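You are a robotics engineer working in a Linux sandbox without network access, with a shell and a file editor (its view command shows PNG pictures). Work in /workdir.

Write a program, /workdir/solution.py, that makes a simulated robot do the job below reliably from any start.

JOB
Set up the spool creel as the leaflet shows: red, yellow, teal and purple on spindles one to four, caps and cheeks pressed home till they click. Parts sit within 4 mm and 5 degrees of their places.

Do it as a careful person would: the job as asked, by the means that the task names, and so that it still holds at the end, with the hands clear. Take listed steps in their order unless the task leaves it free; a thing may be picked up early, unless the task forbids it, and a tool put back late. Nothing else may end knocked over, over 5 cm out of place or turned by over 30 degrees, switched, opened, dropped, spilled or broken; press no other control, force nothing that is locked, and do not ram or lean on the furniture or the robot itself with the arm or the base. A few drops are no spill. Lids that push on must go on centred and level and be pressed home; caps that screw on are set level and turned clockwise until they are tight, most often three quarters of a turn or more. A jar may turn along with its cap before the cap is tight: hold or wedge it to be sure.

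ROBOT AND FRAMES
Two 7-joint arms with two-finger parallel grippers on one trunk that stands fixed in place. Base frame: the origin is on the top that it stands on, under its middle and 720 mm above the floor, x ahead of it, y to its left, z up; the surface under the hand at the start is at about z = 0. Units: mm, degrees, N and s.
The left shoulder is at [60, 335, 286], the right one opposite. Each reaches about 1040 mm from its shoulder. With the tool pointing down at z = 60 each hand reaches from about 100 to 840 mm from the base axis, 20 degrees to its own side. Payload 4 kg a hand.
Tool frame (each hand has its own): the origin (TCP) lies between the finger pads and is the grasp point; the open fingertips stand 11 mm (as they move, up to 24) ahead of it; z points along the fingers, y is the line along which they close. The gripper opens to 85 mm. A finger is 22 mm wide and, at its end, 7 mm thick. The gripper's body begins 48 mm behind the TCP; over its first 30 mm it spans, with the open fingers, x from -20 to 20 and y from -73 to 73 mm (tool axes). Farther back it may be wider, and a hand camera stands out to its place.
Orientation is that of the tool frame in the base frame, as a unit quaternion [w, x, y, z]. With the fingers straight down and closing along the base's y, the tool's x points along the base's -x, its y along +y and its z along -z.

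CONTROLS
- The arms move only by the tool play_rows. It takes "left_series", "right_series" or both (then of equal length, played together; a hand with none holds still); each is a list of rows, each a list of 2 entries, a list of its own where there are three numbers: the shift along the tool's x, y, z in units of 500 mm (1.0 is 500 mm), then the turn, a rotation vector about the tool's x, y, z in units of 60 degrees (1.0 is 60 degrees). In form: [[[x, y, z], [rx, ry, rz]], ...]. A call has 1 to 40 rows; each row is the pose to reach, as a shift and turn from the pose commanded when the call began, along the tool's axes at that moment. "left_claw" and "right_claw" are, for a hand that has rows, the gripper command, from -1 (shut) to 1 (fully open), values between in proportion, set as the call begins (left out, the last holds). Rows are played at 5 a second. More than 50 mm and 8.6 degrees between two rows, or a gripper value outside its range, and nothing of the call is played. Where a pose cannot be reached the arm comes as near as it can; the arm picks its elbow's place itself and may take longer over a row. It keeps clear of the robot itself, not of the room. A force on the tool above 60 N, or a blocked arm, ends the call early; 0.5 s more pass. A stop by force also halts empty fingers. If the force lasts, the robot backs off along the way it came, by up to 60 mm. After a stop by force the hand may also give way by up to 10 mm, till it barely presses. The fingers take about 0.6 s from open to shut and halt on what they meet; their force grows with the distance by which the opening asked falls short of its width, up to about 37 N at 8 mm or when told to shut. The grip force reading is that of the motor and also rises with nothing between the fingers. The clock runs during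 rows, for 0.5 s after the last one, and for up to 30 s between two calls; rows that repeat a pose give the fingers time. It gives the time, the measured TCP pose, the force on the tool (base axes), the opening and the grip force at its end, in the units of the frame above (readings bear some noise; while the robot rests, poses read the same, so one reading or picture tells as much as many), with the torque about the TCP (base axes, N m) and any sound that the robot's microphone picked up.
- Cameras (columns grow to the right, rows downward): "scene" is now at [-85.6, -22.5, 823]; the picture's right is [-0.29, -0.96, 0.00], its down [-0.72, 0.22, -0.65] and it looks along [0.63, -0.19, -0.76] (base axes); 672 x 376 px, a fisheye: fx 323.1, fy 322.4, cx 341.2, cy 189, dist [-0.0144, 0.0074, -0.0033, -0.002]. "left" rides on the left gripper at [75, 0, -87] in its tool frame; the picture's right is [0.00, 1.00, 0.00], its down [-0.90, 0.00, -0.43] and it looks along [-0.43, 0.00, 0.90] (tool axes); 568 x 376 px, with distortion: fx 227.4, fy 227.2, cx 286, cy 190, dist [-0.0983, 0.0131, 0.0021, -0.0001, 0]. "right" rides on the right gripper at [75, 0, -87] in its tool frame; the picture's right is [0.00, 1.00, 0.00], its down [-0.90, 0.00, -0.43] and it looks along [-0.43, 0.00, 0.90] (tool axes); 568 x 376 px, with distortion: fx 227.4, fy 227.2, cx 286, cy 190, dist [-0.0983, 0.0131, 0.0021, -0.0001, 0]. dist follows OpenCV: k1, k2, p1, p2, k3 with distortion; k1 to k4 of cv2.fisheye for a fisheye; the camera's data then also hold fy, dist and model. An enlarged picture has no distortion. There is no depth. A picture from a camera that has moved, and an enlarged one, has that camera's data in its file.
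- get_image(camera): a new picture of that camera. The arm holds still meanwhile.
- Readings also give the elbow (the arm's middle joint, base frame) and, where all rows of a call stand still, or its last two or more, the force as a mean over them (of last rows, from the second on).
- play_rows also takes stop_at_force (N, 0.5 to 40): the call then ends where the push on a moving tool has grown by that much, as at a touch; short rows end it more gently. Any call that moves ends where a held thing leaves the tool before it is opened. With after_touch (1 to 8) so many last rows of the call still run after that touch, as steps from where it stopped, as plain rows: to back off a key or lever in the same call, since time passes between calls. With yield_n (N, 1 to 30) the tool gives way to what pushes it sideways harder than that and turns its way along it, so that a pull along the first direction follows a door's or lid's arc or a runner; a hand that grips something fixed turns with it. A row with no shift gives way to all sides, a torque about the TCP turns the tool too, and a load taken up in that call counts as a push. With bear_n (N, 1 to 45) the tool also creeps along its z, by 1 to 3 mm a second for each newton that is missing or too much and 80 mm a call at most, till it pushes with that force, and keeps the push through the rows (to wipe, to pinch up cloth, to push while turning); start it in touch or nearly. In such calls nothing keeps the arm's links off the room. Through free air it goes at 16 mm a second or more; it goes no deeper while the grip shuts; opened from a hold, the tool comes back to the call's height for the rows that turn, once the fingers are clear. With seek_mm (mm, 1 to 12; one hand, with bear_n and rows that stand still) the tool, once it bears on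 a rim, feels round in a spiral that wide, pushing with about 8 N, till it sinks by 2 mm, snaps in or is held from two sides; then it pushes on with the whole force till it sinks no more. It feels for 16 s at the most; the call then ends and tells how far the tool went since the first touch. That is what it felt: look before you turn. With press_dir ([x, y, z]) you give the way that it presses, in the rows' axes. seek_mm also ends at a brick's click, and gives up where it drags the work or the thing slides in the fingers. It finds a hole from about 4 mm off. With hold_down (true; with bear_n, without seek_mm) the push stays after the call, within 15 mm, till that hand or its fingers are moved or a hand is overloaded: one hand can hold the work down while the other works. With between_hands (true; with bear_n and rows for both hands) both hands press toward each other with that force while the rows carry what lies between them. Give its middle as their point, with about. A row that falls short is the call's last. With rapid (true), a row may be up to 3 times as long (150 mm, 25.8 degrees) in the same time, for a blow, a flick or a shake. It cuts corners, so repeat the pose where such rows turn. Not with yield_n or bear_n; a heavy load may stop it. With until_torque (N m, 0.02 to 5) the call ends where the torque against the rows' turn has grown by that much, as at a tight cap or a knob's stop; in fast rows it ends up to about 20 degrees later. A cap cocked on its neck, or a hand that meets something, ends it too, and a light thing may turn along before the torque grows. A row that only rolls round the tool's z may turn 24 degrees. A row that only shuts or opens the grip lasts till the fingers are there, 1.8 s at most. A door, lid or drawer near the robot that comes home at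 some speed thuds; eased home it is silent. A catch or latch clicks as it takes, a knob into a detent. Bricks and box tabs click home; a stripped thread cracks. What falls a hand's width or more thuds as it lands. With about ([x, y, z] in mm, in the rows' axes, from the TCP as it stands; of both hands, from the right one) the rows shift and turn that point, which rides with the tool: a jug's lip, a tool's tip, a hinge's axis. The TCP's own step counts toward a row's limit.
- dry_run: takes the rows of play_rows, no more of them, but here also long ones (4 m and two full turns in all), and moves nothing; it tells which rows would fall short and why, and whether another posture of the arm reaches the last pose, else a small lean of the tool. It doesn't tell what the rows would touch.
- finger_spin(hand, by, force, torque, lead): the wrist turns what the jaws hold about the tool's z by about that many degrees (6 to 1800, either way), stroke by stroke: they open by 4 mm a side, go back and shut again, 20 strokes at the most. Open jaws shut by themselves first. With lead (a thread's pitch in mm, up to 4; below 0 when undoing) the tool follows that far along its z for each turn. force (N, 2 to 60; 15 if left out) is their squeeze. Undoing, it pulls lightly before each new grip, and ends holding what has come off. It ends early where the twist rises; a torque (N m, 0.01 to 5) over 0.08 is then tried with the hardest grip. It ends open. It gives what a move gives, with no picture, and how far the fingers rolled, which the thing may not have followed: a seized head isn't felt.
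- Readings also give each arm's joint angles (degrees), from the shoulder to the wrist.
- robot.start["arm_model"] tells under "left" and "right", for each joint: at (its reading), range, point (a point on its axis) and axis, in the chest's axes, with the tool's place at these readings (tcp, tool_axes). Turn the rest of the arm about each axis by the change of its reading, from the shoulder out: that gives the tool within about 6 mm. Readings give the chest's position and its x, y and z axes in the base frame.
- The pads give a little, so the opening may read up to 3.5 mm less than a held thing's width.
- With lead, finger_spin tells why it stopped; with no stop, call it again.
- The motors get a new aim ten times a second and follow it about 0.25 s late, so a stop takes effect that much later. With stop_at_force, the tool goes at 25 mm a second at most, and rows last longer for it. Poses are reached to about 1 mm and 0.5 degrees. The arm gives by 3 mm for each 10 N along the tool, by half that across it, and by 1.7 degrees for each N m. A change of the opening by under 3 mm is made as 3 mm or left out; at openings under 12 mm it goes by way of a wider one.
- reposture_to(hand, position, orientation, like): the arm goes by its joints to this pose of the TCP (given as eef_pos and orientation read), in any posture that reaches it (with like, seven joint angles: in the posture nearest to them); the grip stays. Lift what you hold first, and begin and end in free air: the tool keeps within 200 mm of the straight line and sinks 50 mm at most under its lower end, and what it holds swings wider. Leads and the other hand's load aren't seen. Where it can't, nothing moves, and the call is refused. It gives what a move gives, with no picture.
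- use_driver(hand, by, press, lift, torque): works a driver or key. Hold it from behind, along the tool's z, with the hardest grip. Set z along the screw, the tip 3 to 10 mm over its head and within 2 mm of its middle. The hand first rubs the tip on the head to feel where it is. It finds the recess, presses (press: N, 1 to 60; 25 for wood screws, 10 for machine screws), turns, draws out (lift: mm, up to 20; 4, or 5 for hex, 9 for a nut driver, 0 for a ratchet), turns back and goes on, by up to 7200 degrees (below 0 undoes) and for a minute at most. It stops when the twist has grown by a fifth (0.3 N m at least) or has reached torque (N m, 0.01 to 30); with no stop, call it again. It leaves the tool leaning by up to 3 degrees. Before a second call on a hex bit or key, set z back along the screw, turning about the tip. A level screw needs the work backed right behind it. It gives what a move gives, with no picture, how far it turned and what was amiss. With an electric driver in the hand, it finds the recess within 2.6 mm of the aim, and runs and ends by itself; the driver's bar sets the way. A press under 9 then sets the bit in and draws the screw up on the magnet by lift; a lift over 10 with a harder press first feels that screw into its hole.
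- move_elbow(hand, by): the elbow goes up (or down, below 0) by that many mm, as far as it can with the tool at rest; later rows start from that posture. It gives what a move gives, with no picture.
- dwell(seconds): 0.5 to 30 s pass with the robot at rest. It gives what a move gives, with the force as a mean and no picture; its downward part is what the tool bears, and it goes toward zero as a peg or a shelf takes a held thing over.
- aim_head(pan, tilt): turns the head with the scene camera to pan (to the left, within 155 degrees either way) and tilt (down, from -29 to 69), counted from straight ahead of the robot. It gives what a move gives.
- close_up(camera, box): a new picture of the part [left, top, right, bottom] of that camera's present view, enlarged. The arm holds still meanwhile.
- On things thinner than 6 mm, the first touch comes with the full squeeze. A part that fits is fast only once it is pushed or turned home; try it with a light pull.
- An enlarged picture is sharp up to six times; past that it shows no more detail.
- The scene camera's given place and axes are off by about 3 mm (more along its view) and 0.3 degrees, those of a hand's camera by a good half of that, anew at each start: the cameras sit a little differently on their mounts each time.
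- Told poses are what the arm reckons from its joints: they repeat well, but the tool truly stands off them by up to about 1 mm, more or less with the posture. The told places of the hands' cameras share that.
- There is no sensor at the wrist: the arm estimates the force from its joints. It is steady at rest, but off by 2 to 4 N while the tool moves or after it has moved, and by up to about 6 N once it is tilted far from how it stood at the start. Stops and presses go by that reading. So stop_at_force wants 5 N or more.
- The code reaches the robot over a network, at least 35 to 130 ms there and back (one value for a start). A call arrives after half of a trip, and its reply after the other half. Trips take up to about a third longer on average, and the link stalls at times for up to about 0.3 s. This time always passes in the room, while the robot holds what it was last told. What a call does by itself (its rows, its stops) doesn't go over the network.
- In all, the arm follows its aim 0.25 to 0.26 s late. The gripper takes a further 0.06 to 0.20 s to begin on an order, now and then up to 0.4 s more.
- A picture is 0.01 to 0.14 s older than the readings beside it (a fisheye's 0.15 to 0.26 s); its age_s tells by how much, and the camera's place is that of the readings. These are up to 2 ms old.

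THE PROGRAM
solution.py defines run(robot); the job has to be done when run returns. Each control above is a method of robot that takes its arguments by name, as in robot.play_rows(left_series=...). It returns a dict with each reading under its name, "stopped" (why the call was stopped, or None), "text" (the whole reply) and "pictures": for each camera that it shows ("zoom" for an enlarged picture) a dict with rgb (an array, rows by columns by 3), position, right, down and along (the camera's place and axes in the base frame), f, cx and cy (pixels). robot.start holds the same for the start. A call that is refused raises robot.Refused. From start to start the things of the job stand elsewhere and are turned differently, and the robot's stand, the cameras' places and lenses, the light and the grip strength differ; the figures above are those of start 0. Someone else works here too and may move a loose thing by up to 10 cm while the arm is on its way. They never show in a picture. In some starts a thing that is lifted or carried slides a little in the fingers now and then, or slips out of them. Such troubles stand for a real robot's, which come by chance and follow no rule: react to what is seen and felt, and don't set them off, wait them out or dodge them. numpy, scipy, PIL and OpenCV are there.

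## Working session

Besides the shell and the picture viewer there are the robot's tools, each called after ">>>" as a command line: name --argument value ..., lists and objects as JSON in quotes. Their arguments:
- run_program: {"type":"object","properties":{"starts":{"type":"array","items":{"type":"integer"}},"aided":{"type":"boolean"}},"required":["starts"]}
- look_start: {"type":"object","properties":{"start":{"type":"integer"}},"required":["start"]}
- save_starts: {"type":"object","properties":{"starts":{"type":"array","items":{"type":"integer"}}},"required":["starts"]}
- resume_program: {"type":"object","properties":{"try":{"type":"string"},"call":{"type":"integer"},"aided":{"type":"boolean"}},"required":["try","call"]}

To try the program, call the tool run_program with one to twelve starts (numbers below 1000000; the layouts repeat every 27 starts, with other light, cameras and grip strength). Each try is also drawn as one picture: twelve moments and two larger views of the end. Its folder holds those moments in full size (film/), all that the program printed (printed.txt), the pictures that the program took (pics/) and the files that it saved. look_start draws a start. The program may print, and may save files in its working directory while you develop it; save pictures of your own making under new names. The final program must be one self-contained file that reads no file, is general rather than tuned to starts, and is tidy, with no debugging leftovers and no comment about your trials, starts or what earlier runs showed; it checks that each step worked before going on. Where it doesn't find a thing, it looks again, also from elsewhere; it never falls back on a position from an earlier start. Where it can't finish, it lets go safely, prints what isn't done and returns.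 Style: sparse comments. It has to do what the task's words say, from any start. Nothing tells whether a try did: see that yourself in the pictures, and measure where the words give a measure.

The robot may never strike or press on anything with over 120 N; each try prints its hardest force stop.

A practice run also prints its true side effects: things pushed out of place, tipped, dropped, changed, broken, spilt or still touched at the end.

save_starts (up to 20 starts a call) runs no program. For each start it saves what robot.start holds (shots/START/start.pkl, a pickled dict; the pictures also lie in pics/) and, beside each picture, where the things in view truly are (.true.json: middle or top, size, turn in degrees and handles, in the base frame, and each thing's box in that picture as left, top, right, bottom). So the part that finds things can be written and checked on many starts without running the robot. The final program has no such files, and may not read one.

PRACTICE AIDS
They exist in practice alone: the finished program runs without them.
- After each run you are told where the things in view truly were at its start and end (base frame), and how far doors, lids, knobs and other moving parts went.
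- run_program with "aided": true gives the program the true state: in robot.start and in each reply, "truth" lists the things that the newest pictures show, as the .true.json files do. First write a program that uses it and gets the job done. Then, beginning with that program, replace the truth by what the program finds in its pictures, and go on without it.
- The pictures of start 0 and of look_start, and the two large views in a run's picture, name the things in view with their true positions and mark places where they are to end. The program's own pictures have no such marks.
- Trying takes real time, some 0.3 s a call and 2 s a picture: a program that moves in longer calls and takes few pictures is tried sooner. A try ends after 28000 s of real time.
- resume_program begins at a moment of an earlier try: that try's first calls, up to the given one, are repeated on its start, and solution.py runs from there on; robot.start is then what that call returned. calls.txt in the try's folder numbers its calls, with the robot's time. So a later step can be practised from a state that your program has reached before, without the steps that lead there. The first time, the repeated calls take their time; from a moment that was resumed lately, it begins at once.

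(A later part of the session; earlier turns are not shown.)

View /tmp/a.png

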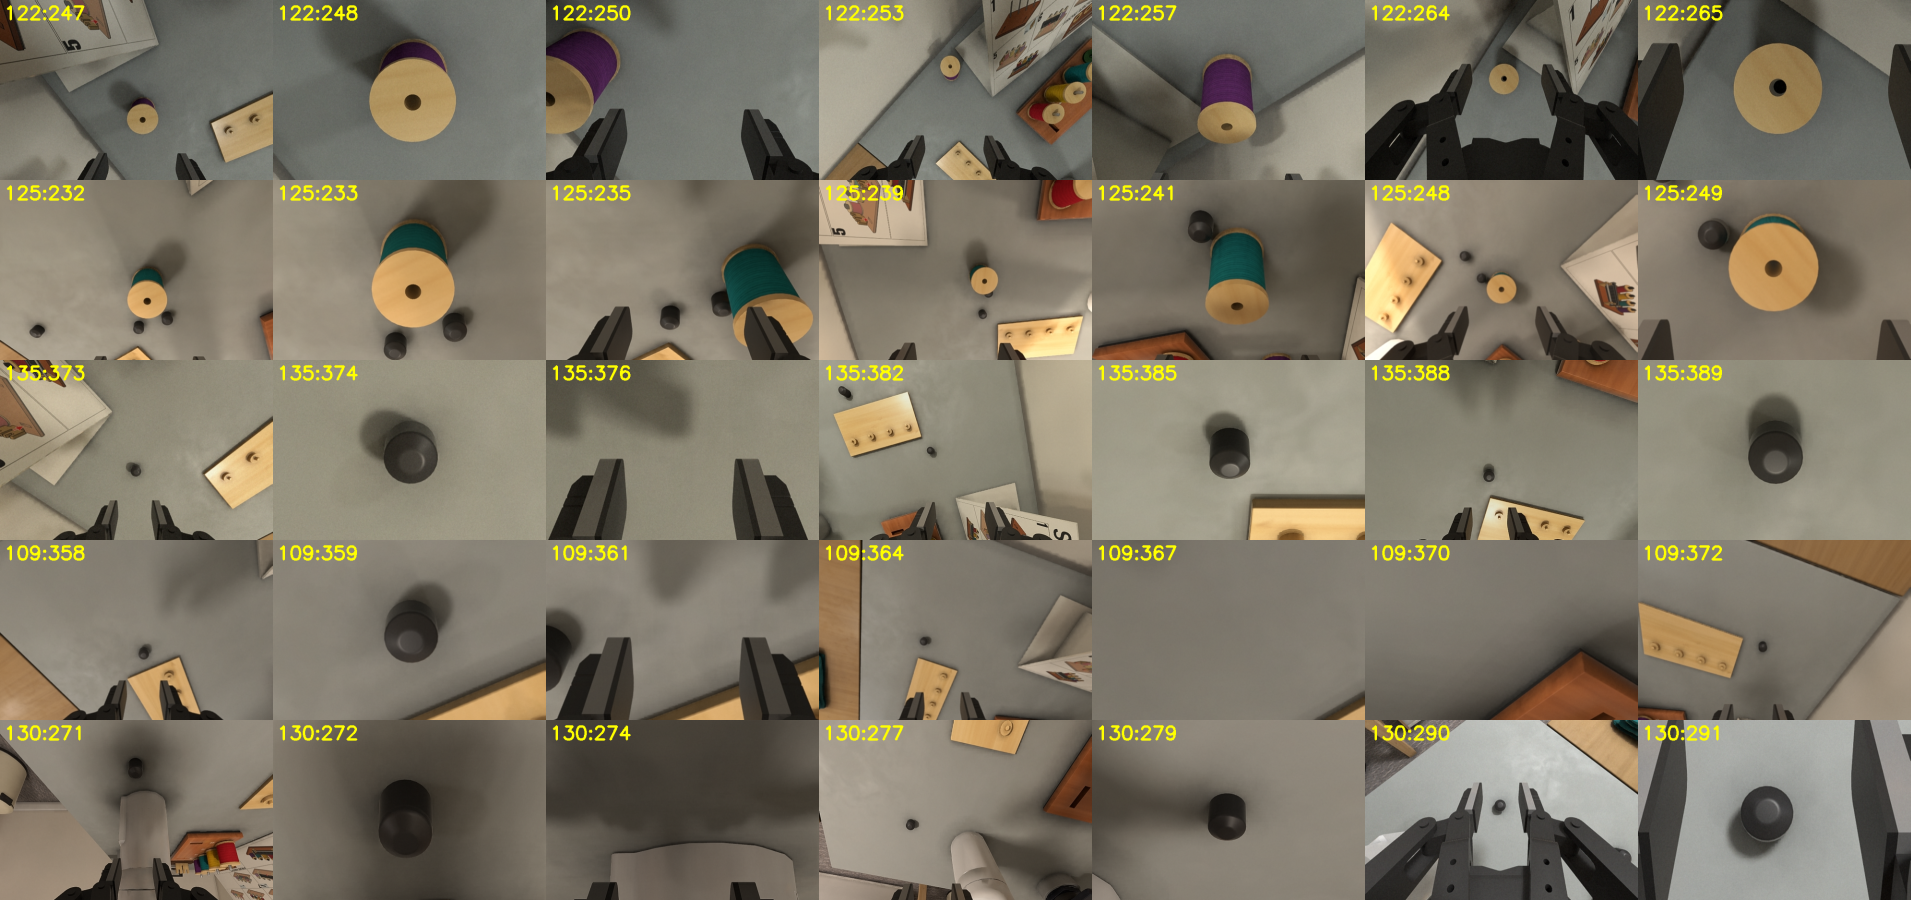

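View /tmp/b.png

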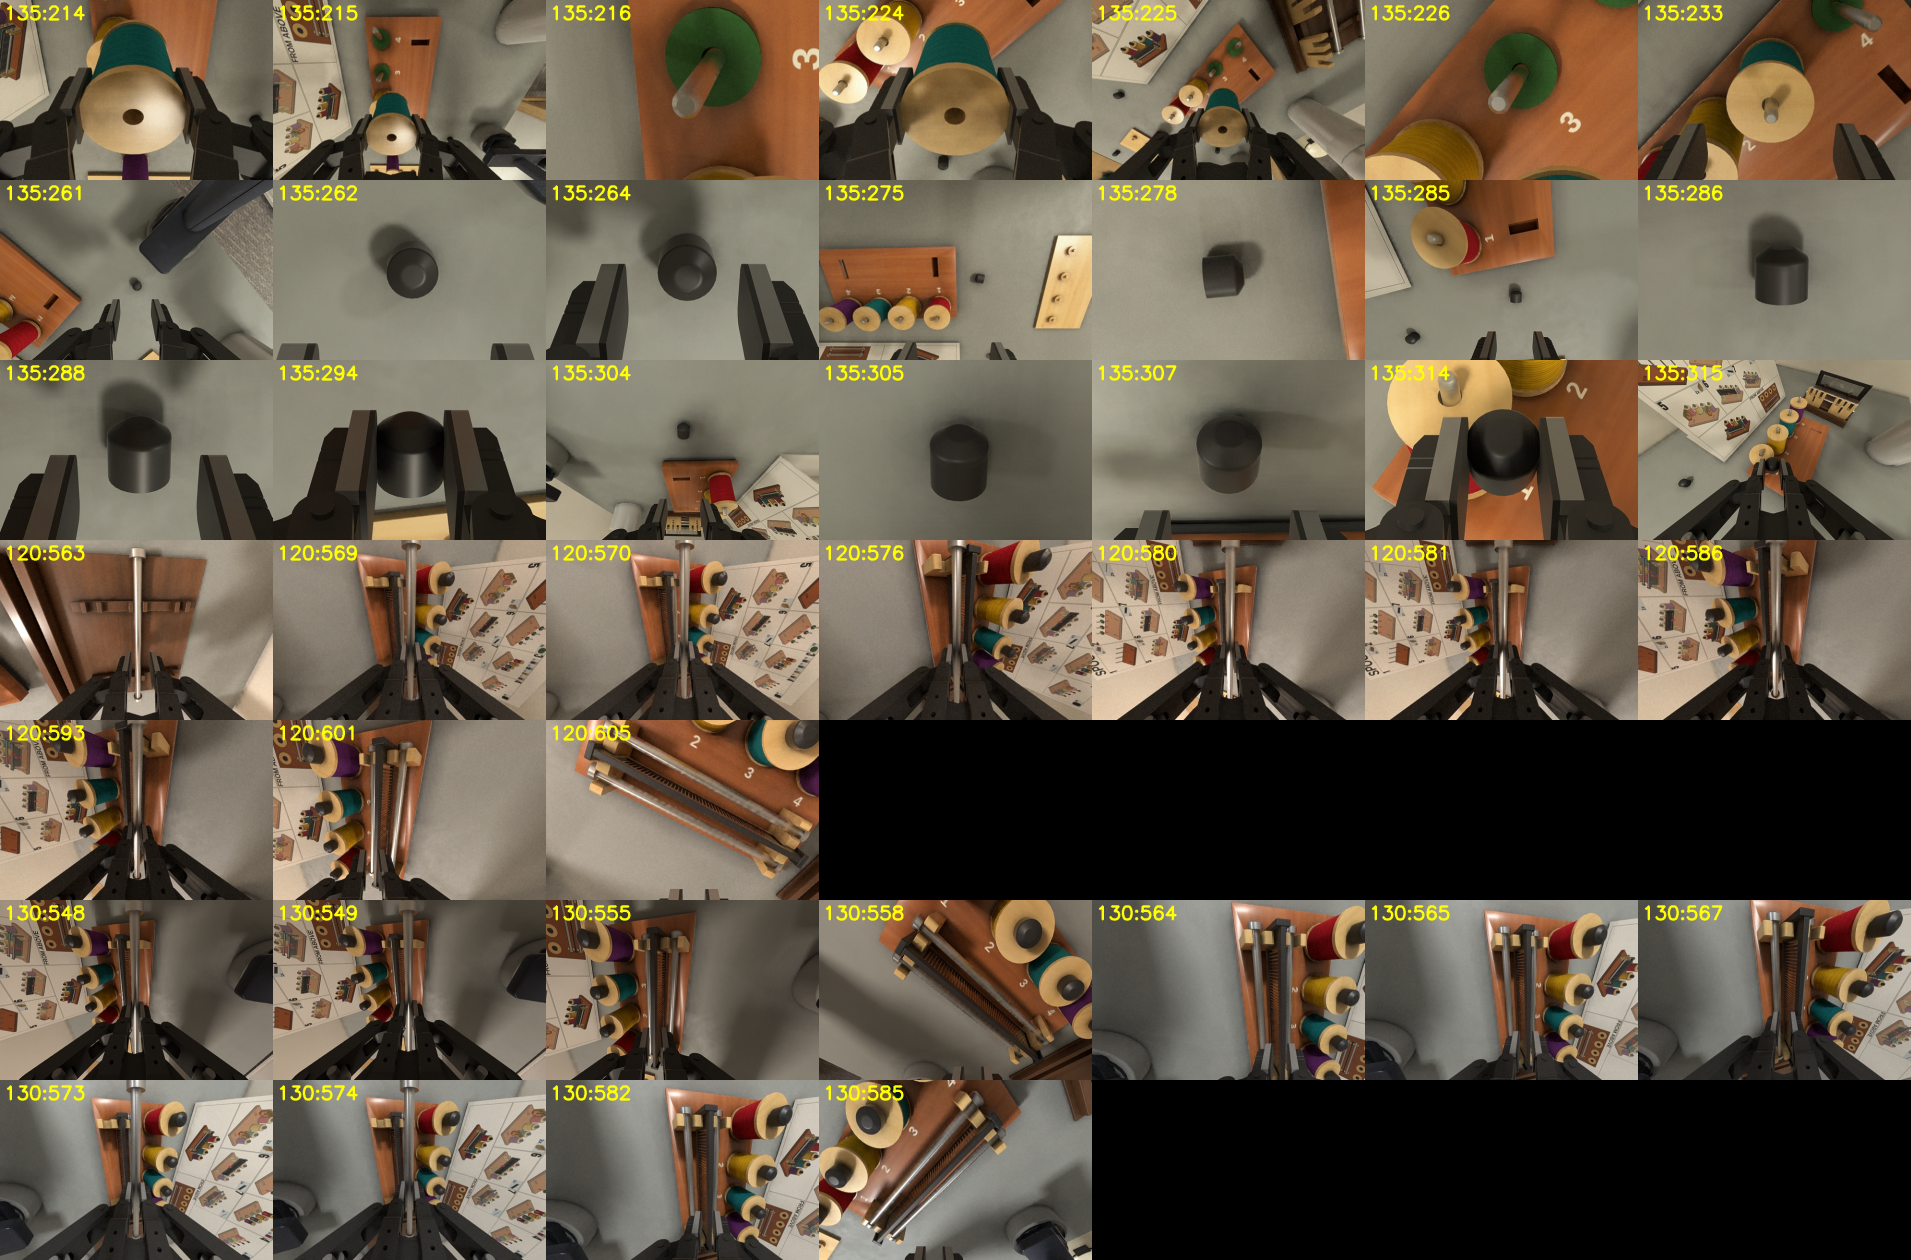

